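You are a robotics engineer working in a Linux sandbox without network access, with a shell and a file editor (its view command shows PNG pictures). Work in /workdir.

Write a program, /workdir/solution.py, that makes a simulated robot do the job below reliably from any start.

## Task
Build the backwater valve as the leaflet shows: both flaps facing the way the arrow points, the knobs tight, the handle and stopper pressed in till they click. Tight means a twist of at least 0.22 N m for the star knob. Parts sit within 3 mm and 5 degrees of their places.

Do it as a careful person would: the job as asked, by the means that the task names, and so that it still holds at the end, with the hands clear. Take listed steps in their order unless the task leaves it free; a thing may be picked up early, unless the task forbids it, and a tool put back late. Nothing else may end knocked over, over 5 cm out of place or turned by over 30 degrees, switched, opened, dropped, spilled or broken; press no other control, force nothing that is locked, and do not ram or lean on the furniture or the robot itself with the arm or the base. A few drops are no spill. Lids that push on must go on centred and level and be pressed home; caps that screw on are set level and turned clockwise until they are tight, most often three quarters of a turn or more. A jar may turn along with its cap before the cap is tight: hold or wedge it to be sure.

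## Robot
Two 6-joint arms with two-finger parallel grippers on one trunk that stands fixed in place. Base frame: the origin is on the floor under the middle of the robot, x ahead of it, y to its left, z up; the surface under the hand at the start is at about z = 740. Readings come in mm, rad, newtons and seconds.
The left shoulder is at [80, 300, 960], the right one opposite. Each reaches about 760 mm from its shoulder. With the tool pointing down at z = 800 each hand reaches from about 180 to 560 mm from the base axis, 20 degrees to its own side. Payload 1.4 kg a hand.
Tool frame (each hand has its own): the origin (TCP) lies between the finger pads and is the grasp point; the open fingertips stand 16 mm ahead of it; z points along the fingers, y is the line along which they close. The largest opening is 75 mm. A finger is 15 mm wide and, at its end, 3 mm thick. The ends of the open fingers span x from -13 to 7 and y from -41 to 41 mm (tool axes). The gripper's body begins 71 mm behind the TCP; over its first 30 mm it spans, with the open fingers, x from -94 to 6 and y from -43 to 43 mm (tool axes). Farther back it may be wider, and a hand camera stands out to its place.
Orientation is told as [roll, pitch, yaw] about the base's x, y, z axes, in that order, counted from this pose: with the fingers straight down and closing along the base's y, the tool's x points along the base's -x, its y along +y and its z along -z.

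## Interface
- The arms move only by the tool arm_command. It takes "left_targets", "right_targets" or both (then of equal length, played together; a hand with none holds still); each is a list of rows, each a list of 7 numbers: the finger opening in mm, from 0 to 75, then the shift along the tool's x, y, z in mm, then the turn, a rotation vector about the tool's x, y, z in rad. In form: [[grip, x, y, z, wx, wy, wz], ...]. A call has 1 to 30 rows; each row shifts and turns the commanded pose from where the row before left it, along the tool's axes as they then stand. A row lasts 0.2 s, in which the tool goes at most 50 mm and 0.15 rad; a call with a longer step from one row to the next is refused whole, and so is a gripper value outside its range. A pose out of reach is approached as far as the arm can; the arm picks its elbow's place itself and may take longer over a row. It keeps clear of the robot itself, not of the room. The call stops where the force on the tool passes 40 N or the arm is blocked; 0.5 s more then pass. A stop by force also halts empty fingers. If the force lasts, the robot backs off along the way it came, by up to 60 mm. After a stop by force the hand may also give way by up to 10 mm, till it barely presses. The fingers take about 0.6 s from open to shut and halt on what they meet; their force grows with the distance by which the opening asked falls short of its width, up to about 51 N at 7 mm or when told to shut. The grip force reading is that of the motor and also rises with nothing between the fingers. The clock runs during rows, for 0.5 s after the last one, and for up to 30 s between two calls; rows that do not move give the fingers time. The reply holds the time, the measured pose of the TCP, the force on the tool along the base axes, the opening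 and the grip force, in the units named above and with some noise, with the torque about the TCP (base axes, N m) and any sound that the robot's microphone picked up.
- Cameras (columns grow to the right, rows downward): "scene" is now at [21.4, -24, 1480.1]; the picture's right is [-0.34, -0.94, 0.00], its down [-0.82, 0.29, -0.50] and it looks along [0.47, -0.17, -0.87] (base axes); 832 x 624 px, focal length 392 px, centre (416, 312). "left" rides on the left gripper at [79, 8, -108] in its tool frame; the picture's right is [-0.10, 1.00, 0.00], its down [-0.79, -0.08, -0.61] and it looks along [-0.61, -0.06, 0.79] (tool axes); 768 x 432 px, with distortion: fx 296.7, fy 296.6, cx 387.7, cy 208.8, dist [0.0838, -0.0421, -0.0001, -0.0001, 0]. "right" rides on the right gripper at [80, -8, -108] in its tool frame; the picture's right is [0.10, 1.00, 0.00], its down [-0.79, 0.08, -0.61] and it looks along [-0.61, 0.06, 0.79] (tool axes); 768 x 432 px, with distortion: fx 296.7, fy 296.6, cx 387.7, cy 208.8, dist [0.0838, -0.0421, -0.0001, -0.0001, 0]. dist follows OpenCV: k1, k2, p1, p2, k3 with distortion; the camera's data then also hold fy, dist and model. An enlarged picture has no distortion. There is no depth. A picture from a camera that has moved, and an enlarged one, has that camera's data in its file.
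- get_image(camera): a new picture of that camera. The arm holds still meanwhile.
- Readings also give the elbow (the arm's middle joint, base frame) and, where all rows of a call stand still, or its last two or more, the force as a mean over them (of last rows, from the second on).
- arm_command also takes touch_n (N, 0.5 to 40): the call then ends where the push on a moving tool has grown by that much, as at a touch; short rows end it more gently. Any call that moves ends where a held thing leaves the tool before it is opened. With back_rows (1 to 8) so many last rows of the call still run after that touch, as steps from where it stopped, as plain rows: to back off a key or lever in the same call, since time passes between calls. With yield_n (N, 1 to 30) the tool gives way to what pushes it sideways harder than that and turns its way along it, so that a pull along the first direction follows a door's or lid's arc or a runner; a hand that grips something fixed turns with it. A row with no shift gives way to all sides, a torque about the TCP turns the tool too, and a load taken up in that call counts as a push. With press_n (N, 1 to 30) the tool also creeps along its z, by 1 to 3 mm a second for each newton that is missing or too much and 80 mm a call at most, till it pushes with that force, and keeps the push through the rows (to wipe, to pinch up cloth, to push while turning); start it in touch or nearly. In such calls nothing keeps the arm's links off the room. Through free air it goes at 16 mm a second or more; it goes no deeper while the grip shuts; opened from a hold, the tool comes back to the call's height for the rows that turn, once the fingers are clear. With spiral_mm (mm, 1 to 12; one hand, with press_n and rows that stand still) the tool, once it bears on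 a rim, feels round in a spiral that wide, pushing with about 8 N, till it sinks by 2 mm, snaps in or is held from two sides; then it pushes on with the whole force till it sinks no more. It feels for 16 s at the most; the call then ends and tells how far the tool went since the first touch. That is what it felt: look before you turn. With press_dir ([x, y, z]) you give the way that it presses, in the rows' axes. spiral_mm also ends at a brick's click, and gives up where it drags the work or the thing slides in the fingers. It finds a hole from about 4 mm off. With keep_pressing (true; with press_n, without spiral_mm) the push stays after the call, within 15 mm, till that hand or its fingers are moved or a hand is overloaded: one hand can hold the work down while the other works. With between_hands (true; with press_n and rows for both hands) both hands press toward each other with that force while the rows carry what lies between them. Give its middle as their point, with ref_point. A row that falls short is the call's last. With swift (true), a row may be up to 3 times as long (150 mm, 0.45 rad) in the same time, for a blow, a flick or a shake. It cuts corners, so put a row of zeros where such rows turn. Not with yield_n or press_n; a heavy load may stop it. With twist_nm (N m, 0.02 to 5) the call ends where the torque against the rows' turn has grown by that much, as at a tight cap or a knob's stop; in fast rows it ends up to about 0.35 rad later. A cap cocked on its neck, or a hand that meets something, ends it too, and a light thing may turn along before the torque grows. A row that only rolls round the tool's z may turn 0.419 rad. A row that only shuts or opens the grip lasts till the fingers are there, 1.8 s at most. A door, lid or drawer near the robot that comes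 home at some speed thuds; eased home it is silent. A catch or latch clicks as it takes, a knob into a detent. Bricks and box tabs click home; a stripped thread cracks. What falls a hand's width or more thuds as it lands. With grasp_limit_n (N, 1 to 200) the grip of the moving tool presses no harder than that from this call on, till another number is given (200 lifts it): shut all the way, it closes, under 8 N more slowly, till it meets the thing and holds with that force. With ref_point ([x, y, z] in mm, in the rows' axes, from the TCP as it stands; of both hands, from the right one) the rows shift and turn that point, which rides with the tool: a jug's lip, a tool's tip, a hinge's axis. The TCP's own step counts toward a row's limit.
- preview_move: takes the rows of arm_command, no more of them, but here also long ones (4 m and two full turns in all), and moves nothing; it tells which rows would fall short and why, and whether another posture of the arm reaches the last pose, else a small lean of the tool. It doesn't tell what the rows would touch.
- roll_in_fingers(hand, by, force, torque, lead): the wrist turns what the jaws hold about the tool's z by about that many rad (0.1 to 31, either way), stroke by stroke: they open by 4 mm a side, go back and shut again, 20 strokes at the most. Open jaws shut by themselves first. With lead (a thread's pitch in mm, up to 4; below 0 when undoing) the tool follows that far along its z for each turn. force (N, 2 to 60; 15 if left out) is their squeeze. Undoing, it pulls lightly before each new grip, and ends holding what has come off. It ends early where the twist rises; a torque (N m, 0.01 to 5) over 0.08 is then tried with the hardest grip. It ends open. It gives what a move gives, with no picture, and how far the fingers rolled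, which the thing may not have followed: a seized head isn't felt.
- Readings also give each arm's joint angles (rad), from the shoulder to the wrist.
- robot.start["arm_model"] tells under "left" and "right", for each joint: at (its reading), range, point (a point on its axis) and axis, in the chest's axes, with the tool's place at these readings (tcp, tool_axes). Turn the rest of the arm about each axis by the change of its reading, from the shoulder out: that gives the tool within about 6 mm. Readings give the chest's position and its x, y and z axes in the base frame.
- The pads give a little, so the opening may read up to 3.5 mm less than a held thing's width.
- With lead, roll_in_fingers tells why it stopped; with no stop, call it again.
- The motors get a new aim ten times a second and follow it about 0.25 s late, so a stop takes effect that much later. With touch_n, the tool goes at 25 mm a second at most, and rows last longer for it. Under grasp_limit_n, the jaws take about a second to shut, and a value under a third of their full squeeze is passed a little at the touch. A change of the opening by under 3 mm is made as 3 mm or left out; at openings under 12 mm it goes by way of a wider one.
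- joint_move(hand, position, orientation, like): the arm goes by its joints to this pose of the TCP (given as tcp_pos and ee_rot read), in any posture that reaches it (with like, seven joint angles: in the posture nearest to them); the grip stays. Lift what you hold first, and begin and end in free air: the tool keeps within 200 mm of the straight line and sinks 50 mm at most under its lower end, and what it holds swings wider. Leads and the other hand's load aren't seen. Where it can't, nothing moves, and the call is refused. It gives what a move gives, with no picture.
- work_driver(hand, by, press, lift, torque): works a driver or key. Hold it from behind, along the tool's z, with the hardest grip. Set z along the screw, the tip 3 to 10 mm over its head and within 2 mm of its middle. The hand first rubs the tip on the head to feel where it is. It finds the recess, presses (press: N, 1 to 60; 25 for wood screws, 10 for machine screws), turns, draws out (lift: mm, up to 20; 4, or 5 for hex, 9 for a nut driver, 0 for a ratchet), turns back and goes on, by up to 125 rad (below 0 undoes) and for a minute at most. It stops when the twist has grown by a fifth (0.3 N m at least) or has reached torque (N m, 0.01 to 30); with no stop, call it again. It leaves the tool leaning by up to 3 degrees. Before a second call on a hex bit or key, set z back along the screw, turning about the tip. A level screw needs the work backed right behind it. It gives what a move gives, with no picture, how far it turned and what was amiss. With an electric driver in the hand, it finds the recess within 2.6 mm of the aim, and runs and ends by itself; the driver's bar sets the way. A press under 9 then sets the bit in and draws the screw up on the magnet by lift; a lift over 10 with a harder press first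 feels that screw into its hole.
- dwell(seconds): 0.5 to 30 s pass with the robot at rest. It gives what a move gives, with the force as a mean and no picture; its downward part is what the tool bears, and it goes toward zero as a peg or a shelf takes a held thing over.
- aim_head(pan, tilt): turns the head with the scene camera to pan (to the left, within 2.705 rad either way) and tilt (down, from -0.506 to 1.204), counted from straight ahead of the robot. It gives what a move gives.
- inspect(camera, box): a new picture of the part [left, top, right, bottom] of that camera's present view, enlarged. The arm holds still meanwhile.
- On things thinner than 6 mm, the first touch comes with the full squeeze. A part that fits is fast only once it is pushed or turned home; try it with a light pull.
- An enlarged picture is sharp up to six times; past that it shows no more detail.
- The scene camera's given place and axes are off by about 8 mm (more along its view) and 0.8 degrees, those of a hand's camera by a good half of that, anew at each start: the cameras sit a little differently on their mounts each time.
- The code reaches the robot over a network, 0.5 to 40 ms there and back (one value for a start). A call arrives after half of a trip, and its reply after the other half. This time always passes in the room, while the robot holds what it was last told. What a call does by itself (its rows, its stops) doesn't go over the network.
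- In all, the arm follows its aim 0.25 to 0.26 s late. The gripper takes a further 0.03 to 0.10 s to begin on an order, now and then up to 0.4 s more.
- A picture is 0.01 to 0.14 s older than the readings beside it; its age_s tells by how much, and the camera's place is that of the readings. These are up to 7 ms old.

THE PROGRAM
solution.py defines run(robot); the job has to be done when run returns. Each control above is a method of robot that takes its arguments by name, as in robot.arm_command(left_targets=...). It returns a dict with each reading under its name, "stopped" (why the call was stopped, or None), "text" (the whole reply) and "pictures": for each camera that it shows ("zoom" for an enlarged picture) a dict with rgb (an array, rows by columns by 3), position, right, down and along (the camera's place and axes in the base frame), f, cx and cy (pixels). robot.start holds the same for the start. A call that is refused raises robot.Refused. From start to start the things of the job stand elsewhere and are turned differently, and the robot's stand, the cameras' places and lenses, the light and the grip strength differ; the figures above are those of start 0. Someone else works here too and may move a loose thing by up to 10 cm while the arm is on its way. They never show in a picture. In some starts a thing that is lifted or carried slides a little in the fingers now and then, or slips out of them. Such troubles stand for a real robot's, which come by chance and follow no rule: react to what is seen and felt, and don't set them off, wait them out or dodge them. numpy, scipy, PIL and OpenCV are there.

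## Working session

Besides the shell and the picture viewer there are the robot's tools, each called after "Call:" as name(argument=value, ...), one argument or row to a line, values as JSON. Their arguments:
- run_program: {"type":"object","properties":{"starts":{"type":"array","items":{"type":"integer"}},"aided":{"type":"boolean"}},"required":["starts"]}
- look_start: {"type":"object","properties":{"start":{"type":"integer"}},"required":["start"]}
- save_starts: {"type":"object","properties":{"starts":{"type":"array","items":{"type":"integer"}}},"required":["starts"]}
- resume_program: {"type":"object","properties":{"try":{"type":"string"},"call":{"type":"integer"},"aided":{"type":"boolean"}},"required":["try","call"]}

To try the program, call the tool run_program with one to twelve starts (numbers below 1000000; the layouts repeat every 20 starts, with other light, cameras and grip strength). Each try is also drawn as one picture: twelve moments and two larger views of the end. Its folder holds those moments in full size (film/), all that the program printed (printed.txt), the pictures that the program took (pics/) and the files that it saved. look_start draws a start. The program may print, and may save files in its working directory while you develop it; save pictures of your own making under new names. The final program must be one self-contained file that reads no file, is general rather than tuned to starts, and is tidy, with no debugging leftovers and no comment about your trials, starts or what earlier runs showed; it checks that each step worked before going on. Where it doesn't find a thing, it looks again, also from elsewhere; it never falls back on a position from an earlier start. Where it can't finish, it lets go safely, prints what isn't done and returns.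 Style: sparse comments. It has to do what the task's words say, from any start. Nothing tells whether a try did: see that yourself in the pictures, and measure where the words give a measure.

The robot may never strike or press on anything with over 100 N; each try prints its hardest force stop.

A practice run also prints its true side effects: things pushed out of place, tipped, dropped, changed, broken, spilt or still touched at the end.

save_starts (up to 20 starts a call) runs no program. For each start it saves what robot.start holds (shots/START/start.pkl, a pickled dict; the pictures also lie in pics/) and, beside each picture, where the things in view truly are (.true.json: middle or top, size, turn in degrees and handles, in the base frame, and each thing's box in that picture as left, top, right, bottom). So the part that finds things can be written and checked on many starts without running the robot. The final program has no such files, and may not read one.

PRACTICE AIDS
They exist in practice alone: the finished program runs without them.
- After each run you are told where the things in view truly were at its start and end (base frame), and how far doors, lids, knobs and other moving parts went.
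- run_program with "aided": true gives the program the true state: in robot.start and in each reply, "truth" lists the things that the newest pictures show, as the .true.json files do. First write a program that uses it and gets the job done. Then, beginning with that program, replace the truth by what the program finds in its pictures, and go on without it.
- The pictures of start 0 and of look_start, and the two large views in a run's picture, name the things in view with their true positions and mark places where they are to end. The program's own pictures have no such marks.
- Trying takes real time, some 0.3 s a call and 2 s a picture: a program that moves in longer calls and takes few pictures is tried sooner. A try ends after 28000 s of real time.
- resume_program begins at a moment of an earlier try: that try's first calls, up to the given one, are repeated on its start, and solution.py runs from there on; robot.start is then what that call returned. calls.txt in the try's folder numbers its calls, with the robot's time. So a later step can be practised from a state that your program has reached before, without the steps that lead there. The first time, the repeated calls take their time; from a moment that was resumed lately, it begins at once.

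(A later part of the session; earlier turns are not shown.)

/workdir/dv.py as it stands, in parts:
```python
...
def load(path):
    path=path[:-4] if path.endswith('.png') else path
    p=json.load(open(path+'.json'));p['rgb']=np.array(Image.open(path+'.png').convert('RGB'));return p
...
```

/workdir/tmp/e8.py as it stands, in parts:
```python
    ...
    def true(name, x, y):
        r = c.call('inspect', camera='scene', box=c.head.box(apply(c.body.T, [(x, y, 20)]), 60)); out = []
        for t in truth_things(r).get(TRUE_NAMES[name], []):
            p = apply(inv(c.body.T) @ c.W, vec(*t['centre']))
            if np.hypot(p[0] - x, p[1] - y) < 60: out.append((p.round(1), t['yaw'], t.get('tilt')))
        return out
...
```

```bash
cd /workdir; cat src/vis.py
```

```text
# ---------------------------------------------------------------- shapes

class Shape:
    """A thing as convex solids (for sight lines and clearance) and the edges that a camera can see on it."""

    def __init__(self):
        self.solids, self.corners, self.lines, self.tubes = [], [], [], []

    def hull(self, points, frame=None):
        p = np.asarray(points, float) if frame is None else apply(frame, points)
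        self.solids.append(np.unique(ConvexHull(p).equations.round(6), axis=0))
        self.corners.append(p)
        return self

    def solid(self, outline, z0, z1, frame=None):
        return self.hull([(x, y, z) for x, y in outline for z in (z0, z1)], frame)

    def path(self, points, frame=None, closed=False):
        p = np.asarray(points, float) if frame is None else apply(frame, points)
        self.lines += list(zip(p, np.roll(p, -1, 0)))[:len(p) - (not closed)]
        return self

    def loop(self, outline, z, frame=None):
        return self.path(np.c_[outline, np.full(len(outline), z)], frame, True)

    def box(self, x0, x1, y0, y1, z0, z1, edges=True):
        o = rectangle(x0, x1, y0, y1)
        if edges:
            self.loop(o, z0).loop(o, z1)
            for x, y in o:
                self.path([(x, y, z0), (x, y, z1)])
        return self.solid(o, z0, z1)

    def ring(self, x, y, r, z, frame=None):
        return self.loop(circle(x, y, r * 1.002, 40), z, frame)

    def drum(self, x, y, r, z0, z1, frame=None, rings=(0, 1), sides=True):
        for k in rings:
            self.ring(x, y, r, (z0, z1)[k], frame)
        if sides:
            ends = np.array([(x, y, z0), (x, y, z1)], float)
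            self.tubes.append((*(ends if frame is None else apply(frame, ends)), r))
        return self.solid(circle(x, y, r, 12), z0, z1, frame)

    def add(self, other, T=np.eye(4), edges=True):
        self.solids += [s @ inv(T) for s in other.solids]
        self.corners += [apply(T, p) for p in other.corners]
        if edges:
            self.lines += [(apply(T, a), apply(T, b)) for a, b in other.lines]
            self.tubes += [(apply(T, a), apply(T, b), r) for a, b, r in other.tubes]
        return self

    def planes(self):
        return np.concatenate(self.solids), np.cumsum([0] + [len(s) for s in self.solids[:-1]])

    def cloud(self):
        """Points about a centimetre apart all over the surface."""
        points = list(self.corners)
        for p in self.corners:
            for tri in p[ConvexHull(p).simplices]:
                n = int(np.linalg.norm(tri - np.roll(tri, 1, 0), axis=1).max() / 6) + 1
                points.append(np.array([(i, j, n - i - j) for i in range(n + 1) for j in range(n + 1 - i)]) @ tri / n)
        points, corners = np.concatenate(points), sum(map(len, self.corners))
        points = points[np.union1d(np.unique(np.floor(points / 12), axis=0, return_index=True)[1], range(corners))]
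        return points[self.distance(points) > -1]

    def bounds(self):
        p = np.concatenate(self.corners)
        return p.min(0), p.max(0)

    def distance(self, P):
        planes, first = self.planes
        return np.maximum.reduceat(P @ planes[:, :3].T + planes[:, 3], first, axis=1).min(1)

    def clearance(self, P, radius=0.0, within=60.0):
        low, high = self.bounds
        near = np.maximum(low - P, P - high).max(1) < within + radius
        return min(within, (self.distance(P[near]) - (radius * np.ones(len(P)))[near]).min()) if near.any() else within

    def hides(self, P, eye, grow=-0.4):
        hidden = np.zeros(len(P), bool)
        if not self.solids:
            return hidden
        low, high = self.bounds
        rays = P - eye
        near = (np.linalg.norm(np.cross(rays, (low + high) / 2 - eye), axis=1)
                < (np.linalg.norm(high - low) / 2 + 8) * np.linalg.norm(rays, axis=1))
        if near.any():
            planes, first = self.planes
            a = P[near] @ planes[:, :3].T + (planes[:, 3] - grow)
            slope = planes[:, :3] @ eye + (planes[:, 3] - grow) - a
            slope[np.abs(slope) < 1e-9] = 1e-9
            t = -a / slope
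            enter = np.maximum.reduceat(np.where(slope < 0, t, 0.0), first, axis=1)
            leave = np.minimum.reduceat(np.where(slope > 0, t, 1.0), first, axis=1)
            hidden[near] = (np.maximum(enter, 0) < np.minimum(leave, 1)).any(1)
        return hidden

    def segments(self, eye):
        lines = list(self.lines)
        for a, b, r in self.tubes:
            axis = unit(b - a)
            v = eye - a - axis * ((eye - a) @ axis)
            c = r / np.linalg.norm(v)
            if c < 1:
                for s in (-1, 1):
                    o = r * (c * unit(v) + s * math.sqrt(1 - c * c) * np.cross(axis, unit(v)))
                    lines.append((a + o, b + o))
        return np.array(lines)

    def samples(self, eye, step):
        """Points and directions along the edges seen from eye, step apart in angle."""
        L = self.segments(eye)
        D = L[:, 1] - L[:, 0]
        ray = L.mean(1) - eye
        total = np.r_[0, np.cumsum(np.linalg.norm(np.cross(D, ray), axis=1) / (ray * ray).sum(1) + 1e-9)]
        at = np.arange(step / 2, total[-1], max(step, total[-1] / 2500))
        k = np.searchsorted(total, at) - 1
        P = L[k, 0] + D[k] * ((at - total[k]) / (total[k + 1] - total[k]))[:, None]
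        seen = ~self.hides(P, eye)
        return P[seen], (D / np.linalg.norm(D, axis=1)[:, None])[k][seen]


def rectangle(x0, x1, y0, y1):
    return np.array([(x0, y0), (x1, y0), (x1, y1), (x0, y1)], float)


def circle(x, y, r, n):
    a = np.arange(n) * 2 * math.pi / n
    return np.c_[x + r * np.cos(a), y + r * np.sin(a)]


# ---------------------------------------------------------------- pictures and edge fitting

def camera_pose(picture):
    u, _, vt = np.linalg.svd(np.c_[picture["right"], picture["down"], picture["along"]])
    return pose(picture["position"], u @ vt)


def colour_masks(rgb):
    """The parts' colours, told against the wood of the bench."""
    c, wood = np.log(cv2.GaussianBlur(rgb.astype(np.float32), (0, 0), 0.8) + 12), vec(0.18, 0.34, 5.4)
    tint = np.stack([c[..., 0] - c[..., 1], c[..., 1] - c[..., 2], c.max(2)], -1)
    near = (np.abs(tint - wood) < (0.13, 0.17, 0.3)).all(2)
    redder, yellower, lighter = np.moveaxis(tint - (np.median(tint[near], 0) if near.mean() > 0.02 else wood), 2, 0)
    wood = (np.abs(redder) < 0.12) & (np.abs(yellower) < 0.15) & (lighter > -0.45)
    return {"wood": wood, "other": ~wood,
            "dark": (redder < 0.25) & (lighter < -0.55) & (yellower < np.clip(-0.4 - 0.55 * lighter, -0.1, 0.3)),
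            "red": (redder > 0.4) & (yellower < 0.45 * redder - 0.22) & (lighter > -1.1),
            "orange": (redder > 0.12) & (yellower > -0.25) & (yellower < redder + 0.3) & ((lighter > -0.35) | (redder > 0.45)),
            "yellow": (yellower > np.maximum(0.3, 2 * redder + 0.2)) & (lighter > -0.8),
            "white": (yellower < -0.13) & (redder < 0.02) & (lighter > -0.4)}


def patches(mask, opening=3):
    """The pixels of each connected patch."""
    labels = ndimage.label(cv2.morphologyEx(mask.astype(np.uint8), cv2.MORPH_OPEN, np.ones((opening, opening))))[0]
    return [(np.argwhere(labels[box] == k + 1) + [s.start for s in box])[:, ::-1] for k, box in enumerate(ndimage.find_objects(labels))]


class View:
    """A picture without distortion, the camera's pose, and what stands in the way."""

    def __init__(self, picture, T=None):
        self.T = camera_pose(picture) if T is None else T
        self.f, self.c = float(picture["f"]), vec(picture["cx"], picture["cy"]) - 0.5
        self.rgb = np.ascontiguousarray(picture["rgb"])
        self.size = vec(*self.rgb.shape[1::-1])
        if picture.get("dist") is not None:
            K = np.array([[self.f, 0, self.c[0]], [0, picture["fy"], self.c[1]], [0, 0, 1]])
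            self.rgb = cv2.undistort(self.rgb, K, np.array(picture["dist"], float), None, K * [[1], [1], [1]])
            self.free = cv2.undistort(np.full(self.rgb.shape[:2], 255, np.uint8), K, np.array(picture["dist"], float)) > 250
        else:
            self.free = np.ones(self.rgb.shape[:2], bool)
        tone = np.log(cv2.GaussianBlur(self.rgb.astype(np.float32), (0, 0), 0.8) + 25.0)
        self.tone = (tone @ np.array([[0.5, 0.9, 0.5], [0.5, -0.9, 0.5], [0.3, 0, -1.0]])).astype(np.float32)
        self.blocks, self.maps = {}, {}

    def without(self, *names):
        view = copy.copy(self)
        view.blocks = {name: block for name, block in self.blocks.items() if name not in names}
        return view

    def project(self, P):
        Q = apply(inv(self.T), P)
        return self.c + self.f * Q[..., :2] / np.maximum(Q[..., 2:], 1e-3)

    def ray(self, uv):
        uv = np.asarray(uv, float)
        return np.concatenate([(uv - self.c) / self.f, np.ones(uv.shape[:-1] + (1,))], -1) @ self.T[:3, :3].T

    def on_plane(self, uv, z):
        d = self.ray(uv)
        return self.T[:3, 3] + d * (z - self.T[2, 3]) / d[..., 2:]

    def inside(self, uv, border=3):
        return ((uv > border) & (uv < self.size - 1 - border)).all(-1)

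    def sees(self, P):
        uv = self.project(P)
        ok = self.inside(uv) & (apply(inv(self.T), P)[:, 2] > 15)
        ok[ok] = self.free[uv[ok, 1].astype(int), uv[ok, 0].astype(int)]
        for shape, T, grow in self.blocks.values():
            ok[ok] = ~shape.hides(apply(inv(T), P[ok]), apply(inv(T), self.T[:3, 3]), grow)
        return ok

    def edges_of(self, shape, T, spacing=5.0):
        P, D = shape.samples(apply(inv(T), self.T[:3, 3]), spacing / self.f)
        W = apply(T, P)
        ok = self.sees(W)
        P, W, D = P[ok], W[ok], D[ok] @ T[:3, :3].T
        uv = self.project(W)
        along = self.project(W + 0.1 * D) - uv
        along /= np.linalg.norm(along, axis=1)[:, None] + 1e-12
        return P, uv, along[:, ::-1] * (1, -1)

    def pixels(self, point, mm):
        return mm * self.f / np.linalg.norm(point - self.T[:3, 3])

    def doubt(self, W):
        """Variance (px) to give each edge point for the errors that neighbouring points share."""
        return len(W) / 30 * (0.1 + self.pixels(W.mean(0), 0.15) ** 2)

    def information(self, shape, T, centre):
        """What this view would tell about the shape's pose."""
        P, _, normal = self.edges_of(shape, T, 4.0)
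        if len(P) < 12:
            return np.zeros((6, 6))
        J = jacobian(self, apply(T, P), normal, centre)
        return J.T @ J / (1 + self.doubt(apply(T, P)))

    def pick(self, image, uv):
        m = uv.astype(np.float32)
        return cv2.remap(image, m[..., 0], m[..., 1], cv2.INTER_LINEAR, borderMode=cv2.BORDER_REPLICATE)

    def nearness(self, radius):
        """For eight directions, at half size: how strong an edge of that direction lies within about radius pixels."""
        if 0 not in self.maps:
            gx, gy = (cv2.Sobel(self.tone, cv2.CV_32F, k, 1 - k, ksize=3) / 4 for k in (1, 0))
            c, s = (cv2.GaussianBlur(m.sum(2), (0, 0), 1.2) for m in (gx * gx - gy * gy, 2 * gx * gy))
            size, angle = strength(1.2 * np.sqrt(np.hypot(c, s))), np.arctan2(s, c) / 2
            self.maps[0] = [cv2.dilate(size * (np.abs(wrap(angle - k * math.pi / 8, math.pi)) < 0.3), np.ones((2, 2)), anchor=(0, 0))[::2, ::2]
                            for k in range(8)]
        if radius not in self.maps:
            disc = cv2.getStructuringElement(cv2.MORPH_ELLIPSE, (radius // 3 * 2 + 1,) * 2)
            maps = [cv2.GaussianBlur(cv2.dilate(m, disc), (0, 0), radius / 4) for m in self.maps[0]]
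            self.maps[radius] = np.array([m - 0.7 * cv2.GaussianBlur(m, (0, 0), 2 * radius) for m in maps])
        return self.maps[radius]

    def colour(self, name):
        if name not in self.maps:
            self.maps.update(colour_masks(self.rgb))
        return self.maps[name]

    def share(self, shape, T, colour):
        """How much of the shape is in sight, and how much of that has this colour."""
        W = apply(T, shape.cloud)
        seen = self.sees(W)
        u, v = self.project(W[seen]).round().astype(int).T
        return seen.mean(), cv2.dilate(self.colour(colour).astype(np.uint8), np.ones((5, 5)))[v, u].sum() / max(len(u), 1)

    def floor(self, z):
        """Where every fourth pixel meets this level, and whether nothing known hides that point."""
        uv = np.stack(np.meshgrid(*(np.arange(1.5, n, 4) for n in self.size)), -1)
        W, seen = self.on_plane(uv, z), self.ray(uv)[..., 2] < -0.05
        seen[seen] = self.sees(W[seen])
        return W, seen

    def whole(self, mask):
        return cv2.resize(mask.astype(np.uint8), None, fx=4, fy=4, interpolation=cv2.INTER_NEAREST)[:int(self.size[1]), :int(self.size[0])] > 0

    def contrast(self, uv, normal, reach):
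        """Colour change across each edge point, at whole pixel offsets from -reach to reach."""
        line = uv[:, None] + normal[:, None] * np.arange(-reach - 1, reach + 2)[None, :, None]
        side = (normal[:, ::-1] * (1, -1))[:, None]
        tone = sum(self.pick(self.tone, line + side * s) for s in (-1.5, 0, 1.5)) / 3
        return np.linalg.norm(tone[:, 2:] - tone[:, :-2], axis=2)


def strength(g):
    return g * g / (g * g + 0.1 ** 2)


def jacobian(view, W, normal, centre):
    R = view.T[:3, :3]
    Q = (W - view.T[:3, 3]) @ R
    g = (np.c_[normal, -(normal * Q[:, :2]).sum(1) / Q[:, 2]] * (view.f / Q[:, 2:])) @ R.T
    return np.c_[g, np.cross(W - centre, g)]


class Fit:
    def __init__(self, T, support=0.0, count=0, info=np.zeros((6, 6)), centre=np.zeros(3)):
        self.T, self.support, self.count, self.info, self.centre = T, support, count, info, centre

    def spread(self):
        """Covariance (mm, rad) of the pose about its centre."""
        return np.linalg.inv(self.info + np.diag([1e-4] * 3 + [1.0] * 3))


def stiffness(sizes, R=np.eye(3)):
    """The information matrix for errors of these sizes along and about the axes R; a matrix stays as it is."""
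    A, sizes = np.kron(np.eye(2), R), np.asarray(sizes, float)
    return sizes if sizes.ndim == 2 else A @ np.diag(1 / sizes ** 2) @ A.T


def fit_edges(shape, T, views, loose, reach=12, centre=None, prior=None, spacing=5.0):
    """Moves the shape till its edges lie on those in the views; loose is how far it may be off from the prior."""
    centre = T[:3, 3].copy() if centre is None else centre
    prior = T if prior is None else prior
    stiff, anchor = stiffness(loose), apply(inv(T), centre)
    for width in [r for r in (40, 28, 18, 12, 8, 5, 3) if r <= reach] + [3]:
        found = []
        for view in views:
            P, uv, normal = view.edges_of(shape, T, spacing)
            if len(P):
                g = view.contrast(uv, normal, width + 1)
                a, b, c = g[:, :-2], g[:, 1:-1], g[:, 2:]
                score = np.where((b >= a) & (b > c), strength(b) * np.sqrt(b / (g.max(1, keepdims=True) + 1e-6)), 0)
                at = np.arange(-width, width + 1) + np.clip(0.5 * (a - c) / np.minimum(a - 2 * b + c, -1e-6), -0.5, 0.5)
                found.append((view, P, normal, (uv * normal).sum(1)[:, None] + at, score))
        if sum(len(f[1]) for f in found) < 12:
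            return Fit(T)
        for sigma in width * vec(0.7, 0.5, 0.35, 0.25):
            centre = apply(T, anchor)
            info, pull, good = np.zeros((6, 6)), np.zeros(6), []
            for view, P, normal, at, score in found:
                W = apply(T, P)
                off = at - (view.project(W) * normal).sum(1)[:, None]
                like = score * np.exp(-0.5 * (off / sigma) ** 2)
                w = like / (like.sum(1, keepdims=True) + 0.1) / (4 * sigma * sigma + view.doubt(W))
                J = jacobian(view, W, normal, centre)
                info += J.T @ (J * w.sum(1)[:, None])
                pull += J.T @ (w * off).sum(1)
                good.append((score * np.exp(-0.5 * (off / 1.5) ** 2)).max(1))
            T = twisted(T, np.linalg.solve(info + stiff, pull + stiff @ twist_between(T, prior, centre)), centre)
    good = np.concatenate(good)
    return Fit(T, float(good.mean()), len(good), info, centre)


def edge_score(maps, u, v, normal):
    direction = np.round(np.arctan2(normal[:, 1], normal[:, 0]) * 8 / math.pi).astype(int) % 8
    u, v = (np.clip(c / 2 + 0.25, 0, n - 1).astype(int) for c, n in ((u, maps.shape[2]), (v, maps.shape[1])))
    return maps[direction, v, u].mean(-1)


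def likely_poses(shape, T, view, stiff, centre, keep):
    """Twists of the shape, within what stiff allows, that bring its edges near those in the picture."""
    P, uv, normal = view.edges_of(shape, T, 5.0)
    if len(P) < 12:
        return []
    pick, rng = np.linspace(0, len(P) - 1, min(len(P), 160)).astype(int), np.random.default_rng(0)
    W, uv, normal = apply(T, P[pick]), uv[pick], normal[pick]
    Ju, Jv, J = (jacobian(view, W, n, centre) for n in (np.tile((1.0, 0), (len(W), 1)), np.tile((0, 1.0), (len(W), 1)), normal))
    metric, spread = J.T @ J / len(J), np.linalg.inv(stiff)
    sizes = np.sqrt(np.abs(np.linalg.eigvals(spread @ metric)))
    radius = next((r for r in (2, 3, 4, 6, 8, 12) if np.prod(np.maximum(2.5 * sizes / r, 1)) < 500), 16)

    def scores(x):
        return edge_score(view.nearness(radius), uv[:, 0] + x @ Ju.T, uv[:, 1] + x @ Jv.T, normal) - 0.004 * ((x @ stiff) * x).sum(-1)

    def distinct(x, count):
        x, chosen = x[np.argsort(-scores(x))[:400]], []
        while len(x) and len(chosen) < count:
            chosen.append(x[0])
            x = x[(((x - x[0]) @ metric) * (x - x[0])).sum(1) > 1.5 * radius ** 2]
        return np.array(chosen)

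    x = distinct(np.r_[np.zeros((1, 6)), 1.25 * rng.normal(size=(5000, 6)) @ np.linalg.cholesky(spread).T], 16)
    for radius in [r for r in (16, 12, 8, 6, 4, 3, 3, 2) if r <= radius]:
        near = x[:, None] + rng.normal(size=(len(x), 100, 6)) @ np.linalg.cholesky(np.linalg.inv(2 * stiff + 4 * metric / radius ** 2)).T
        near[:, 0] = x
        x = near[np.arange(len(x)), scores(near).argmax(1)]
    return distinct(x, keep)


def find_edges(shape, T, views, loose, centre=None, keep=3, spacing=5.0):
    """The best of the fits that begin at the likely poses in the first view."""
    centre, stiff = apply(T, sum(shape.bounds) / 2) if centre is None else centre, stiffness(loose)
    fits = [fit_edges(shape, twisted(T, x, centre), views, stiff, 8, centre + x[:3], T, spacing)
            for x in likely_poses(shape, T, views[0], stiff, centre, keep)]

    def merit(fit):
        x = twist_between(T, fit.T, centre)
        return fit.support - 0.004 * x @ stiff @ x

    return max(fits, key=merit, default=Fit(T, centre=centre))


def sweep(shape, rests, view, seen, centre, radius, keep=5):
    """Tries a shape's rests at all turns and places within the radius, against the pixels seen; returns the best fits."""
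    size, scale = np.linalg.norm((shape.bounds[1] - shape.bounds[0])[:2]) / 2, view.pixels(centre, 1.0)
    reach = next((r for r in (2, 3, 4, 6, 8, 12) if 11 * r > max(radius, 0.8 * size) * scale), 16)
    step, bare = reach / scale, view.without(*view.blocks)
    grid = vec(*itertools.product(range(-30, 31), range(-30, 31), [0])) * step
    grid, maps, found = grid[np.linalg.norm(grid, axis=1) <= radius + step / 2], view.nearness(reach) * seen[::2, ::2], []
    facing = math.atan2(*(centre - view.T[:3, 3])[1::-1]) - math.pi / 2
    middle = sum(shape.bounds) / 2
    for rest, period in rests:
        under = view.on_plane(view.project(centre), apply(rest, middle)[2]) * (1, 1, 0)
        for yaw in np.linspace(-period / 2, period / 2, int(period * size / step / 1.2) + 1, endpoint=False):
            T = pose(under, rz(facing + yaw)) @ rest
            P, _, normal = bare.edges_of(shape, T, 3.0)
            if len(P) > 11:
                some = np.linspace(0, len(P) - 1, min(len(P), 120)).astype(int)
                score = edge_score(maps, *np.moveaxis(view.project(apply(T, P[some]) + grid[:, None]), 2, 0), normal[some])
                found.append((score.max(), shifted(T, grid[score.argmax()])))
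    chosen, corners = [], np.concatenate(shape.corners)
    for _, T in sorted(found, key=lambda f: -f[0]):
        if len(chosen) < keep and all(np.abs(apply(T, corners) - apply(other, corners)).max() > 2.5 * step for other in chosen):
            chosen.append(T)
    fits = [fit_edges(shape, T, [view], [10, 10, 2, 0.01, 0.01, 0.1], min(12, 2 * reach), apply(T, middle), spacing=3) for T in chosen]
    return sorted(fits, key=lambda fit: -fit.support)
```

```bash
cd /workdir; grep -n "=== \|TROUBLE\|PLAN\|STOPPED\|TEXT" runs/017_start0/log.txt | cut -c1-220 | grep -v "STOPPED.*touch" | head -100; cat runs/017_start0/printed.txt
```

```text
138:  65   129s === CHECKPOINT survey real 128s cpu 27s pics 35
140:  65   129s === STEP steel gate
158:  66   129s   PLAN steel gate 5.3 cpu 2.3: (take left w44([-3,0,123] 30)) (pass <-346.0,38.5,86.3 y158 t70> right w6([0,-41,97] 60)) put <-45.0,0.0,-90.0 y0 t0>
178:  77   149s   PLAN steel gate 5.4 cpu 1.8: (pass <-346.0,38.5,86.3 y158 t70> right w6([0,-41,97] 60)) put <-45.0,0.0,-90.0 y0 t0>
200:  94   192s   PLAN steel gate 1.4 cpu 0.0: put <-45.0,0.0,-90.0 y0 t0>
223: 110   223s        STOPPED stopped in row 7 (right hand): the force on the tool changed by as much as was asked; the commanded pose now lies on the row's line, as far along as the tool got
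270: 136   257s === CHECKPOINT steel gate done real 265s cpu 43s pics 56
271: 136   257s === STEP black gate
288: 137   257s   PLAN black gate 5.4 cpu 1.8: (take left w44([-4,0,124] 38)) (pass <-346.0,38.5,86.3 y158 t70> right w6([0,-41,97] 60)) put <25.0,0.0,-90.0 y0 t0>
308: 148   277s   PLAN black gate 5.4 cpu 1.6: (pass <-346.0,38.5,86.3 y158 t70> right w6([0,-41,97] 60)) put <25.0,0.0,-90.0 y0 t0>
330: 166   320s   PLAN black gate 1.4 cpu 0.0: put <25.0,0.0,-90.0 y0 t0>
389: 197   376s === CHECKPOINT black gate done real 396s cpu 55s pics 76
390: 197   376s === STEP gasket
406: 198   376s   PLAN gasket 0.2 cpu 0.7: (take right w28([-96,0,-3] 8)) put <0.0,0.0,8.5 y0 t0>
426: 211   396s   PLAN gasket 0.2 cpu 0.0: put <0.0,0.0,8.5 y0 t0>
478: 243   444s === CHECKPOINT gasket done real 481s cpu 63s pics 92
479: 243   444s === STEP lid
494: 244   444s   PLAN lid 0.0 cpu 0.0: (take right w14([-3,7,17] 30)) put <0.0,0.0,3.0 y0 t0>
514: 255   459s   PLAN lid 0.0 cpu 0.0: put <0.0,0.0,3.0 y0 t0>
556: 281   506s === CHECKPOINT lid done real 542s cpu 70s pics 105
557: 281   506s === STEP knob 1
572: 282   506s   PLAN knob 1 0.3 cpu 0.5: (take right w37([-1,1,12] 45)) put <-97.0,77.0,12.0 y48 t0>
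592: 292   522s   PLAN knob 1 0.2 cpu 0.1: put <-97.0,77.0,12.0 y48 t0>
643: 313   559s        STOPPED stopped in row 5 (right hand): the force on the tool changed by as much as was asked; the commanded pose now lies on the row's line, as far along as the tool got
684: 374   761s      STOPPED stopped in row 7 (right hand): the torque grew by the amount asked; the commanded pose is now the measured one
686: 376   764s      STOPPED stopped in row 3 (right hand): the torque grew by the amount asked; the commanded pose is now the measured one
696: 382   780s === CHECKPOINT knob 1 done real 784s cpu 79s pics 120
697: 382   780s === STEP knob 2
711: 383   780s   PLAN knob 2 0.1 cpu 0.2: (take right w37([2,-1,11] 30)) put <97.0,77.0,12.0 y-108 t0>
731: 394   796s   PLAN knob 2 0.1 cpu 0.0: put <97.0,77.0,12.0 y-96 t0>
771: 410   829s        STOPPED stopped in row 4 (right hand): the force on the tool changed by as much as was asked; the commanded pose now lies on the row's line, as far along as the tool got
812: 471  1029s      STOPPED stopped in row 9 (right hand): the torque grew by the amount asked; the commanded pose is now the measured one
814: 473  1032s      STOPPED stopped in row 3 (right hand): the torque grew by the amount asked; the commanded pose is now the measured one
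824: 479  1048s === CHECKPOINT knob 2 done real 998s cpu 88s pics 133
825: 479  1048s === STEP knob 3
838: 480  1048s   PLAN knob 3 0.2 cpu 0.8: (take right w37([0,2,12] 52)) put <-97.0,-77.0,12.0 y0 t0>
858: 490  1064s   PLAN knob 3 0.2 cpu 0.1: put <-97.0,-77.0,12.0 y-60 t0>
898: 503  1093s        STOPPED stopped in row 4 (right hand): the force on the tool changed by as much as was asked; the commanded pose now lies on the row's line, as far along as the tool got
939: 564  1294s      STOPPED stopped in row 6 (right hand): the torque grew by the amount asked; the commanded pose is now the measured one
941: 566  1298s      STOPPED stopped in row 2 (right hand): the torque grew by the amount asked; the commanded pose is now the measured one
951: 571  1311s === CHECKPOINT knob 3 done real 1228s cpu 99s pics 146
952: 571  1311s === STEP knob 4
964: 572  1311s   NO PLAN knob 4 <-68.1,164.7,-148.7 y95 t1> pick 0 put 300
965: 572  1311s   TROUBLE in put : no way found to bring the knob 4 to its place
982: 573  1311s   NO PLAN knob 4 <-68.1,164.7,-148.7 y95 t1> pick 0 put 300
983: 573  1311s   TROUBLE in put : no way found to bring the knob 4 to its place
1000: 574  1311s   NO PLAN knob 4 <-68.1,164.7,-148.7 y95 t1> pick 0 put 300
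1001: 574  1311s   TROUBLE in put : no way found to bring the knob 4 to its place
1018: 575  1311s   NO PLAN knob 4 <-68.1,164.7,-148.7 y95 t1> pick 0 put 300
1019: 575  1311s   TROUBLE in put : no way found to bring the knob 4 to its place
1036: 576  1311s   NO PLAN knob 4 <-68.1,164.7,-148.7 y95 t1> pick 0 put 300
1037: 576  1311s   TROUBLE in put : no way found to bring the knob 4 to its place
1054: 577  1311s   NO PLAN knob 4 <-68.1,164.7,-148.7 y95 t1> pick 0 put 300
1055: 577  1311s   TROUBLE in put : no way found to bring the knob 4 to its place
no way found to bring the knob 4 to its place; trying again
no way found to bring the knob 4 to its place; trying again
no way found to bring the knob 4 to its place; trying again
no way found to bring the knob 4 to its place; trying again
no way found to bring the knob 4 to its place; trying again
Stopped: no way found to bring the knob 4 to its place. Not done: knob 4, handle, stopper.
calls 577 pics 152 real 1272
```

```bash
cd /workdir; grep -n "examine" runs/017_start*/log.txt | cut -c1-200 | head -80
```

```text
runs/017_start0/log.txt:267: 135   257s examine steel gate <-45.0,0.0,-130.0 y0 t0> (0.70 0.01)
runs/017_start0/log.txt:268: 136   257s   ~ examine GATE sup 0.66 n 399 moved [-0.  -0.1 -1.1 -0.8 -0.1 -0.3]
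runs/017_start0/log.txt:269: 136   257s `examine -> True  
runs/017_start0/log.txt:386: 196   376s examine black gate <25.0,0.0,-130.0 y0 t0> (0.70 0.01)
runs/017_start0/log.txt:387: 197   376s   ~ examine GATE sup 0.68 n 486 moved [ 0.1 -0.  -1.7 -0.3 -0.   0.2]
runs/017_start0/log.txt:388: 197   376s `examine -> True  
runs/017_start0/log.txt:475: 242   444s examine gasket <0.0,0.0,0.0 y0 t0> (1.50 0.01)
runs/017_start0/log.txt:476: 243   444s   ~ examine GASKET sup 0.73 n 1217 moved [-0.4  1.1  0.2 -0.2  0.1  0.2]
runs/017_start0/log.txt:477: 243   444s `examine -> True  
runs/017_start0/log.txt:553: 280   506s examine lid <0.0,0.0,3.0 y0 t0> (1.50 0.01)
runs/017_start0/log.txt:554: 281   506s   ~ examine LID sup 0.78 n 1488 moved [-0.2  0.7 -0.1 -0.2 -0.   0. ]
runs/017_start0/log.txt:555: 281   506s `examine -> True  
runs/017_start0/log.txt:693: 381   780s examine knob 1 <-97.0,77.0,11.0 y109 t0> (1.50 0.30)
runs/017_start0/log.txt:694: 382   780s   ~ examine KNOB sup 0.86 n 200 moved [ -0.2  -0.5   0.7  -0.1   0.4 -26.4]
runs/017_start0/log.txt:695: 382   780s `examine -> True  
runs/017_start0/log.txt:821: 478  1048s examine knob 2 <97.0,77.0,11.0 y-67 t0> (1.50 0.30)
runs/017_start0/log.txt:822: 479  1048s   ~ examine KNOB sup 0.87 n 161 moved [  0.3  -0.2   0.2  -0.1   0.3 -12.7]
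runs/017_start0/log.txt:823: 479  1048s `examine -> True  
runs/017_start0/log.txt:948: 570  1311s examine knob 3 <-97.0,-77.0,11.0 y-40 t0> (1.50 0.30)
runs/017_start0/log.txt:949: 571  1311s   ~ examine KNOB sup 0.82 n 221 moved [ 0.1 -0.   0.9 -0.4  1.4 10.5]
runs/017_start0/log.txt:950: 571  1311s `examine -> True  
runs/017_start13/log.txt:241: 110   207s examine steel gate <-45.0,0.0,-130.0 y0 t0> (0.70 0.01)
runs/017_start13/log.txt:242: 111   207s   ~ examine GATE sup 0.68 n 357 moved [ 0.3 -0.6 -4.  -1.1 -0.   0.3]
runs/017_start13/log.txt:243: 111   207s `examine -> False  cpu 3.4
runs/017_start13/log.txt:366: 156   303s examine steel gate <-45.0,0.0,-130.0 y0 t0> (0.70 0.01)
runs/017_start13/log.txt:367: 157   303s   ~ examine GATE sup 0.70 n 355 moved [ 0.  -0.4 -2.4 -1.1  0.1  0.4]
runs/017_start13/log.txt:368: 157   303s `examine -> False  cpu 3.3
runs/017_start13/log.txt:387: 158   303s examine steel gate <-45.0,0.0,-130.0 y0 t0> (0.70 0.01)
runs/017_start13/log.txt:388: 159   303s   ~ examine GATE sup 0.71 n 353 moved [-0.  -0.4 -2.5 -1.2  0.2  0.4]
runs/017_start13/log.txt:389: 159   303s `examine -> False  cpu 3.2
runs/017_start13/log.txt:408: 160   303s examine steel gate <-45.0,0.0,-130.0 y0 t0> (0.70 0.01)
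runs/017_start13/log.txt:409: 161   303s   ~ examine GATE sup 0.71 n 353 moved [ 0.  -0.4 -2.5 -1.2  0.2  0.5]
runs/017_start13/log.txt:410: 161   303s `examine -> False  cpu 3.2
runs/017_start13/log.txt:429: 162   303s examine steel gate <-45.0,0.0,-130.0 y0 t0> (0.70 0.01)
runs/017_start13/log.txt:430: 163   303s   ~ examine GATE sup 0.70 n 353 moved [ 0.  -0.4 -2.4 -1.1  0.1  0.4]
runs/017_start13/log.txt:431: 163   303s `examine -> False  cpu 3.1
runs/017_start15/log.txt:240: 118   214s examine steel gate <-45.0,0.0,-130.0 y-0 t0> (0.70 0.01)
runs/017_start15/log.txt:241: 119   214s   ~ examine GATE sup 0.68 n 380 moved [-0.7 -0.5 -2.5  0.1  0.9  0. ]
runs/017_start15/log.txt:242: 119   214s `examine -> False  cpu 3.5
runs/017_start15/log.txt:257: 120   214s examine steel gate <-45.0,0.0,-130.0 y-0 t0> (0.70 0.01)
runs/017_start15/log.txt:258: 121   214s   ~ examine GATE sup 0.66 n 372 moved [ 0.3  0.5 -2.4  0.9 -0.2 -0.1]
runs/017_start15/log.txt:259: 121   214s `examine -> False  cpu 3.5
runs/017_start15/log.txt:274: 122   214s examine steel gate <-45.0,0.0,-130.0 y-0 t0> (0.70 0.01)
runs/017_start15/log.txt:275: 123   214s   ~ examine GATE sup 0.64 n 373 moved [ 0.1  0.3 -2.5  0.8  0.1  0. ]
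runs/017_start15/log.txt:276: 123   214s `examine -> False  cpu 3.4
runs/017_start15/log.txt:291: 124   214s examine steel gate <-45.0,0.0,-130.0 y-0 t0> (0.70 0.01)
runs/017_start15/log.txt:292: 125   214s   ~ examine GATE sup 0.69 n 379 moved [-0.8 -0.6 -2.3 -0.1  0.8  0. ]
runs/017_start15/log.txt:293: 125   214s `examine -> False  cpu 3.4
runs/017_start15/log.txt:308: 126   214s examine steel gate <-45.0,0.0,-130.0 y-0 t0> (0.70 0.01)
runs/017_start15/log.txt:309: 127   214s   ~ examine GATE sup 0.66 n 371 moved [-0.6 -0.4 -2.5  0.2  0.7  0.1]
runs/017_start15/log.txt:310: 127   214s `examine -> False  cpu 3.4
runs/017_start15/log.txt:325: 128   214s examine steel gate <-45.0,0.0,-130.0 y-0 t0> (0.70 0.01)
runs/017_start15/log.txt:326: 129   214s   ~ examine GATE sup 0.69 n 379 moved [-0.7 -0.5 -2.4  0.1  0.8  0. ]
runs/017_start15/log.txt:327: 129   214s `examine -> False  cpu 3.5
runs/017_start2/log.txt:228: 118   221s examine steel gate <-45.0,0.0,-130.0 y-0 t0> (0.70 0.01)
runs/017_start2/log.txt:229: 119   221s   ~ examine GATE sup 0.73 n 386 moved [-0.2 -0.5 -3.2 -0.6  0.7  0. ]
runs/017_start2/log.txt:230: 119   221s `examine -> False  cpu 4.2
runs/017_start2/log.txt:252: 120   221s examine steel gate <-45.0,0.0,-130.0 y-0 t0> (0.70 0.01)
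runs/017_start2/log.txt:253: 121   221s   ~ examine GATE sup 0.81 n 391 moved [-0.   1.1 -3.7  0.8  0.8 -0.2]
runs/017_start2/log.txt:254: 121   221s `examine -> False  cpu 4.0
runs/017_start2/log.txt:276: 122   221s examine steel gate <-45.0,0.0,-130.0 y-0 t0> (0.70 0.01)
runs/017_start2/log.txt:277: 123   221s   ~ examine GATE sup 0.81 n 391 moved [-0.   1.1 -3.6  0.8  0.8 -0.2]
runs/017_start2/log.txt:278: 123   221s `examine -> False  cpu 4.1
runs/017_start2/log.txt:300: 124   221s examine steel gate <-45.0,0.0,-130.0 y-0 t0> (0.70 0.01)
runs/017_start2/log.txt:301: 125   221s   ~ examine GATE sup 0.73 n 384 moved [-0.2 -0.5 -3.3 -0.5  0.7  0. ]
runs/017_start2/log.txt:302: 125   221s `examine -> False  cpu 3.9
runs/017_start2/log.txt:324: 126   221s examine steel gate <-45.0,0.0,-130.0 y-0 t0> (0.70 0.01)
runs/017_start2/log.txt:325: 127   221s   ~ examine GATE sup 0.73 n 384 moved [-0.2 -0.5 -3.2 -0.6  0.7  0. ]
runs/017_start2/log.txt:326: 127   221s `examine -> False  cpu 3.9
runs/017_start2/log.txt:348: 128   221s examine steel gate <-45.0,0.0,-130.0 y-0 t0> (0.70 0.01)
runs/017_start2/log.txt:349: 129   221s   ~ examine GATE sup 0.72 n 403 moved [-0.2 -0.3 -3.2 -0.5  0.6 -0. ]
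runs/017_start2/log.txt:350: 129   221s `examine -> False  cpu 4.0
```

```bash
cd /workdir; cat dv.py; ls runs/017_start0/ | grep state; python3 - <<'E'
import json,glob
t=json.load(open(glob.glob('shots/0/pics/*scene.true.json')[0]))
for x in (t['things'] if isinstance(t,dict) else t): print(x)
E
```

```text
import json,glob,pickle,os,sys,time
from scipy.optimize import least_squares
exec(''.join(open(f'/workdir/src/{n}.py').read() for n in os.environ.get('MODS','geo vis parts hand arm').split()))
from PIL import Image
np.set_printoptions(precision=2,suppress=True,linewidth=170)
def load(path):
    path=path[:-4] if path.endswith('.png') else path
    p=json.load(open(path+'.json'));p['rgb']=np.array(Image.open(path+'.png').convert('RGB'));return p
def draw(view,items,scale=1,sp=3):
    im=cv2.resize(view.rgb,None,fx=scale,fy=scale,interpolation=cv2.INTER_CUBIC)
    for k,(s,T) in enumerate(items):
        _,uv,_=view.edges_of(s,T,sp)
        for u,v in (uv+.5)*scale-.5:
            im[int(round(v)):int(round(v))+1+(scale>1),int(round(u)):int(round(u))+1+(scale>1)]=[(0,255,0),(0,255,255),(255,0,255),(0,80,255)][k%4]
    return im
def show(ims,out='/workdir/tmp/a.jpg',cols=2,scale=1):
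    w=max(i.shape[1] for i in ims);h=max(i.shape[0] for i in ims)
    m=np.zeros((h*((len(ims)+cols-1)//cols),w*min(cols,len(ims)),3),np.uint8)
    for j,i in enumerate(ims): m[j//cols*h:j//cols*h+i.shape[0],j%cols*w:j%cols*w+i.shape[1]]=i
    if scale!=1: m=cv2.resize(m,None,fx=scale,fy=scale,interpolation=cv2.INTER_AREA)
    Image.fromarray(m).save(out,quality=93,subsampling=0)

def kept(run,tag):
    out=[]
    for f in sorted(glob.glob(f'/workdir/runs/{run}*/v*_{tag}.pkl')):
        d=pickle.load(open(f,'rb'));d['view']=View(dict(rgb=d['rgb'],f=d['f'],cx=d['c'][0]+.5,cy=d['c'][1]+.5),d['T']);out.append(d)
    return out
def fmt(x): return np.r_[x[:3],np.degrees(x[3:])]

def refine(make,p0,sig,data,iters=4,reach=5,floor=.12,shared=None,quiet=False):
    """data: dicts view,T,prior,loose,centre(opt),arg(opt). Joint fit of shape parameters and poses."""
    p=np.array(p0,float);p0=p.copy();n=len(p)
    for it in range(iters):
        H=np.diag(1/np.array(sig,float)**2);b=H@(p0-p);rr=[];cache={}
        for d in data:
            v=d['view'];arg=d.get('arg',())
            if arg not in cache: cache[arg]=[make(p,*arg)]+[make(p+np.eye(n)[k]*.02,*arg) for k in range(n)]
            Ss=cache[arg];S=Ss[0];c=apply(d['T'],d.get('anchor',np.zeros(3)))
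            f=fit_edges(S,d['T'],[v],d['loose'],reach if it else 2*reach,c,d['prior'],3);T=d['T']=f.T;d['support']=f.support;c=f.centre
            eye=apply(inv(T),v.T[:3,3]);Ls=[s.segments(eye) for s in Ss];L=Ls[0]
            ln=np.linalg.norm(v.project(apply(T,L[:,1]))-v.project(apply(T,L[:,0])),axis=1).clip(0,2000);tot=np.r_[0,np.cumsum(ln+1e-9)];at=np.arange(1.5,tot[-1],3.)
            k=np.searchsorted(tot,at)-1;s=((at-tot[k])/(tot[k+1]-tot[k]))[:,None]
            pts=lambda L:L[k,0]*(1-s)+L[k,1]*s
            P=pts(L);ok=~S.hides(P,eye)&v.sees(apply(T,P));k,s=k[ok],s[ok];W=apply(T,pts(L));uv=v.project(W)
            if len(k)<10: continue
            t=v.project(W+.01*(L[k,1]-L[k,0])@T[:3,:3].T)-uv;t/=np.linalg.norm(t,axis=1)[:,None];nn=t[:,::-1]*(1,-1)
            g=v.contrast(uv,nn,reach+1);a,bb,cc=g[:,:-2],g[:,1:-1],g[:,2:]
            sc=np.where((bb>=a)&(bb>cc),bb,0)*np.exp(-.5*(np.arange(-reach,reach+1)/(.7*reach))**2);m=sc.argmax(1);i=np.arange(len(m))
            r=-(m-reach+.5*(a-cc)[i,m]/np.minimum((a-2*bb+cc)[i,m],-1e-6));w=(sc[i,m]>floor*.5)*strength(bb[i,m])/(1+(r/1.5)**2)/1.5**2
            Jp=np.array([((v.project(apply(T,pts(Lk)))-uv)*nn).sum(1)/.02 for Lk in Ls[1:]]).T;Jx=jacobian(v,W,nn,c)
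            st=np.diag(1/np.array(d['loose'],float)**2);A=Jx.T@(w[:,None]*Jx)+st;Bm=Jp.T@(w[:,None]*Jx);gx=Jx.T@(w*r)-st@twist_between(T,d['prior'],c)
            H+=Jp.T@(w[:,None]*Jp)-Bm@np.linalg.solve(A,Bm.T);b-=Jp.T@(w*r)-Bm@np.linalg.solve(A,gx);rr.append(r[w>.02])
        p=p+np.linalg.solve(H,b)
    if not quiet: print('mad %.2f'%np.median(abs(np.concatenate(rr))),'support',np.array([d['support'] for d in data][:12]),'\n p',p,'\n sd',np.sqrt(np.diag(np.linalg.inv(H))))
    return p
state_136.pkl
state_197.pkl
state_243.pkl
state_281.pkl
state_382.pkl
state_479.pkl
state_571.pkl
state_65.pkl
{'name': 'steel flap gate', 'centre': [507.0, 26.0, 815.0], 'size': [19.0, 124.0, 130.0], 'yaw': 149.0, 'tilt': 2, 'foot_top_z': [750.0, 880.0], 'box': [274, 258, 346, 301]}
{'name': 'black flap gate', 'centre': [567.0, -10.0, 815.0], 'size': [19.0, 124.0, 130.0], 'yaw': 149.0, 'tilt': 2, 'foot_top_z': [750.0, 880.0], 'box': [286, 230, 355, 274]}
{'name': 'lid gasket', 'centre': [316.0, -26.0, 757.0], 'size': [220.0, 180.0, 3.0], 'yaw': -89.0, 'tilt': 0, 'foot_top_z': [756.0, 759.0], 'box': [300, 312, 438, 435]}
{'name': 'backwater valve lid', 'centre': [491.0, -680.0, 758.0], 'size': [224.0, 184.0, 36.0], 'yaw': -89.0, 'tilt': 0, 'foot_top_z': [740.0, 776.0], 'box': [558, 198, 626, 263]}
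{'name': 'star knob', 'centre': [324.0, -227.0, 753.0], 'size': [37.0, 38.0, 26.0], 'yaw': 170.0, 'tilt': 0, 'foot_top_z': [740.0, 766.0], 'box': [452, 323, 471, 342]}
{'name': 'star knob', 'centre': [346.0, -496.0, 753.0], 'size': [37.0, 38.0, 26.0], 'yaw': -99.0, 'tilt': 0, 'foot_top_z': [740.0, 766.0], 'box': [563, 277, 582, 294]}
{'name': 'star knob', 'centre': [633.0, -273.0, 753.0], 'size': [37.0, 38.0, 26.0], 'yaw': 78.0, 'tilt': 0, 'foot_top_z': [740.0, 766.0], 'box': [421, 211, 431, 226]}
{'name': 'star knob', 'centre': [340.0, -401.0, 753.0], 'size': [37.0, 38.0, 26.0], 'yaw': -122.0, 'tilt': 0, 'foot_top_z': [740.0, 766.0], 'box': [525, 292, 545, 310]}
{'name': 'locking handle', 'centre': [270.0, -476.0, 752.0], 'size': [56.0, 22.0, 58.0], 'yaw': -80.0, 'tilt': 98, 'foot_top_z': [737.0, 767.0], 'box': [572, 307, 602, 337]}
{'name': 'gasket rest', 'centre': [316.0, -26.0, 748.0], 'size': [130.0, 176.0, 16.0], 'yaw': -89.0, 'tilt': 0, 'foot_top_z': [740.0, 756.0], 'box': [326, 330, 415, 426]}
{'name': 'lever block', 'centre': [315.0, -590.0, 757.0], 'size': [70.0, 70.0, 34.0], 'yaw': -90.0, 'tilt': 0, 'foot_top_z': [740.0, 774.0], 'box': [592, 264, 628, 307]}
{'name': 'gate rack', 'centre': [541.0, 6.0, 762.0], 'size': [120.0, 140.0, 45.0], 'yaw': -31.0, 'tilt': 0, 'foot_top_z': [740.0, 785.0], 'box': [282, 258, 363, 314]}
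```

View /workdir/start0/pics/000_scene.png

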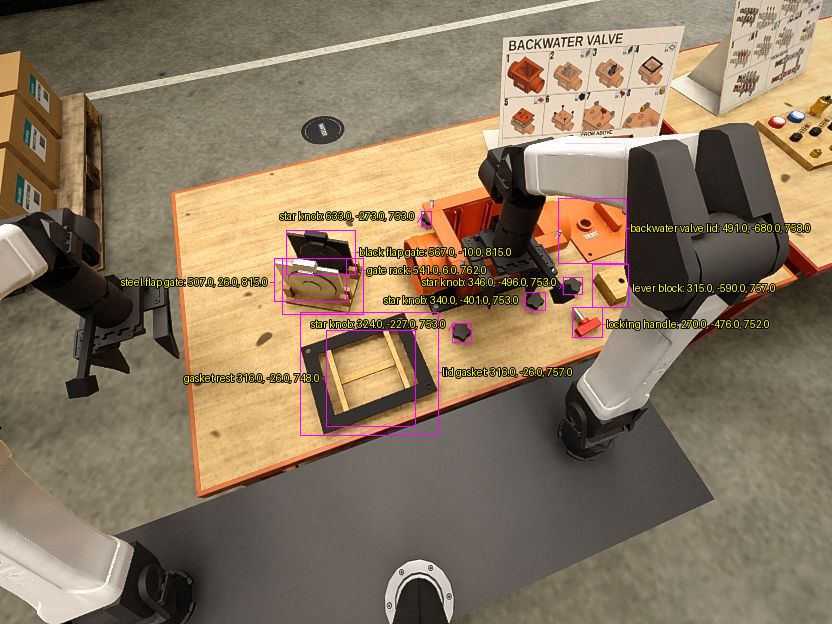

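```bash
cd /workdir; cat src/geo.py | sed -n 1,177p
```

```text
import collections
import contextlib
import copy
import functools
import itertools
import math

import cv2
import numpy as np
from scipy import ndimage
from scipy.spatial import ConvexHull
from scipy.spatial.transform import Rotation

# ---------------------------------------------------------------- geometry (mm, rad)

UP = np.array([0.0, 0.0, 1.0])
DOWN_POSE = np.diag([-1.0, 1.0, -1.0])
rad, deg = math.radians, math.degrees


def vec(*a):
    return np.array(a, float)


def unit(v):
    return v / max(np.linalg.norm(v), 1e-12)


def wrap(a, period=2 * math.pi):
    return (a + period / 2) % period - period / 2


def rot(w):
    return cv2.Rodrigues(np.asarray(w, float).reshape(3, 1))[0]


def rotvec(R):
    return Rotation.from_matrix(np.array(R[:3, :3])).as_rotvec()


def rx(a):
    c, s = math.cos(a), math.sin(a)
    return np.array([[1, 0, 0], [0, c, -s], [0, s, c]])


def ry(a):
    c, s = math.cos(a), math.sin(a)
    return np.array([[c, 0, s], [0, 1, 0], [-s, 0, c]])


def rz(a):
    c, s = math.cos(a), math.sin(a)
    return np.array([[c, -s, 0], [s, c, 0], [0, 0, 1]])


def pose(p=(0, 0, 0), R=None):
    T = np.eye(4)
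    T[:3, 3] = p
    if R is not None:
        T[:3, :3] = R
    return T


def inv(T):
    return pose(-T[:3, :3].T @ T[:3, 3], T[:3, :3].T)


def apply(T, P):
    return np.asarray(P, float) @ T[:3, :3].T + T[:3, 3]


def shifted(T, d):
    T = T.copy()
    T[..., :3, 3] += d
    return T


def turned(T, R, about):
    return pose(about + R @ (T[:3, 3] - about), R @ T[:3, :3])


def twisted(T, x, centre):
    return shifted(turned(T, rot(x[3:]), centre), x[:3])


def twist_between(A, B, centre):
    """The x with which twisted(A, x, centre) is B."""
    D = B @ inv(A)
    return np.r_[apply(D, centre) - centre, rotvec(D)]


def yaw_of(T):
    return math.atan2(T[1, 0], T[0, 0])


def tilt_of(T):
    return math.acos(min(1.0, max(-1.0, T[2, 2])))


def gap(A, B):
    return np.linalg.norm(A[:3, 3] - B[:3, 3]), np.linalg.norm(rotvec(A[:3, :3].T @ B[:3, :3]))


def blend(A, B, s):
    return pose(A[:3, 3] + s * (B[:3, 3] - A[:3, 3]), A[:3, :3] @ rot(s * rotvec(A[:3, :3].T @ B[:3, :3])))


def tool_axes(yaw, lean=0.0, side=0.0):
    """Fingers down, leaning forward by lean and to the left by side, then turned by yaw."""
    return rz(yaw) @ ry(-lean) @ rx(side) @ DOWN_POSE


# ---------------------------------------------------------------- arm kinematics

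UPPER, FORE, WRIST, FORE_BEND = 264.0, 252.25, 74.0, 0.2402
WRIST_IN_TOOL = vec(-44.0, 0.0, -166.3)


class Kinematics:
    """Joints: heading, shoulder, elbow, wrist pitch, wrist yaw (0 straight), roll; signs as on the right arm."""

    def __init__(self, start, hand):
        model = start["arm_model"][hand]
        points = np.array(model["point"])
        self.base = vec(points[0, 0], points[0, 1], points[1, 2] + start["chest position"][2])
        self.offset = float(np.linalg.norm(points[1, :2] - points[0, :2]))
        self.sign = 1.0 if hand == "right" else -1.0
        limits = np.array(model["range"])
        ends = np.array([self.from_reading(limits[:, k]) for k in (0, 1)])
        self.low, self.high = ends.min(0), ends.max(0)
        self.low[2] = FORE_BEND

    def from_reading(self, a):
        s = self.sign
        return vec(s * a[0], a[1], a[3], a[4], s * (a[5] - math.pi / 2), s * a[6])

    def margin(self, q):
        return np.minimum(q - self.low, self.high - q).min(-1)

    def chain(self, q):
        """Shoulder, elbow, wrist pitch and wrist points, and the tool's pose."""
        H = rz(q[0])
        pts = [self.base + H[:, 0] * self.offset]
        for length, a in ((UPPER, q[1]), (FORE, q[1] + q[2] - FORE_BEND), (WRIST, q[1] + q[2] + q[3])):
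            pts.append(pts[-1] + H @ vec(math.sin(a), 0, math.cos(a)) * length)
        R = H @ ry(q[1] + q[2] + q[3]) @ rx(q[4]) @ rz(q[5])
        return np.array(pts), pose(pts[-1] - R @ WRIST_IN_TOOL, R)

    def forward(self, q):
        return self.chain(q)[1]

    def solve(self, T):
        """Joints for tool poses, and how far (rad) they stay from their limits; below 0 when out of reach."""
        R = T[..., :3, :3]
        x, y, z = np.moveaxis(T[..., :3, 3] + R @ WRIST_IN_TOOL - self.base, -1, 0)
        heading = np.arctan2(y, x)
        c, s = np.cos(heading), np.sin(heading)
        across = c[..., None] * R[..., 1, :] - s[..., None] * R[..., 0, :]
        pitch = np.arctan2(c * R[..., 0, 2] + s * R[..., 1, 2], R[..., 2, 2]) % (2 * math.pi)
        r, z = np.hypot(x, y) - self.offset - WRIST * np.sin(pitch), z - WRIST * np.cos(pitch)
        d = np.hypot(r, z)
        bend = np.arccos(np.clip((d * d - UPPER ** 2 - FORE ** 2) / (2 * UPPER * FORE), -1, 1))
        shoulder = np.arctan2(r, z) - np.arctan2(FORE * np.sin(bend), UPPER + FORE * np.cos(bend))
        q = np.stack([heading, shoulder, bend + FORE_BEND, wrap(pitch - shoulder - bend - FORE_BEND),
                      -np.arcsin(np.clip(across[..., 2], -1, 1)), np.arctan2(across[..., 0], across[..., 1])], -1)
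        return q, np.where(d > UPPER + FORE, (UPPER + FORE - d) / 100, self.margin(q))

    def load(self, q):
        """Rough torques (N m) that the arm's own weight puts on its joints."""
        pts, T = self.chain(q)
        at = np.array([*(pts[:-1] + pts[1:]) / 2, pts[3], apply(T, (-40, 0, -100))])
        weight = vec(13.7, 9.8, 4.4, 3.9, 6.9) / 1000
        carried, moment = np.cumsum(weight[::-1])[::-1], np.cumsum((at * weight[:, None])[::-1], 0)[::-1]
        arm = moment - pts[[0, 1, 2, 3, 3]] * carried[:, None]
        across = vec(-math.sin(q[0]), math.cos(q[0]), 0)
        axes = np.array([across, across, across, T[:3, :3] @ rz(-q[5])[:, 0], T[:3, 2]])
        return np.r_[0.0, axes[:, 1] * arm[:, 0] - axes[:, 0] * arm[:, 1]]
```

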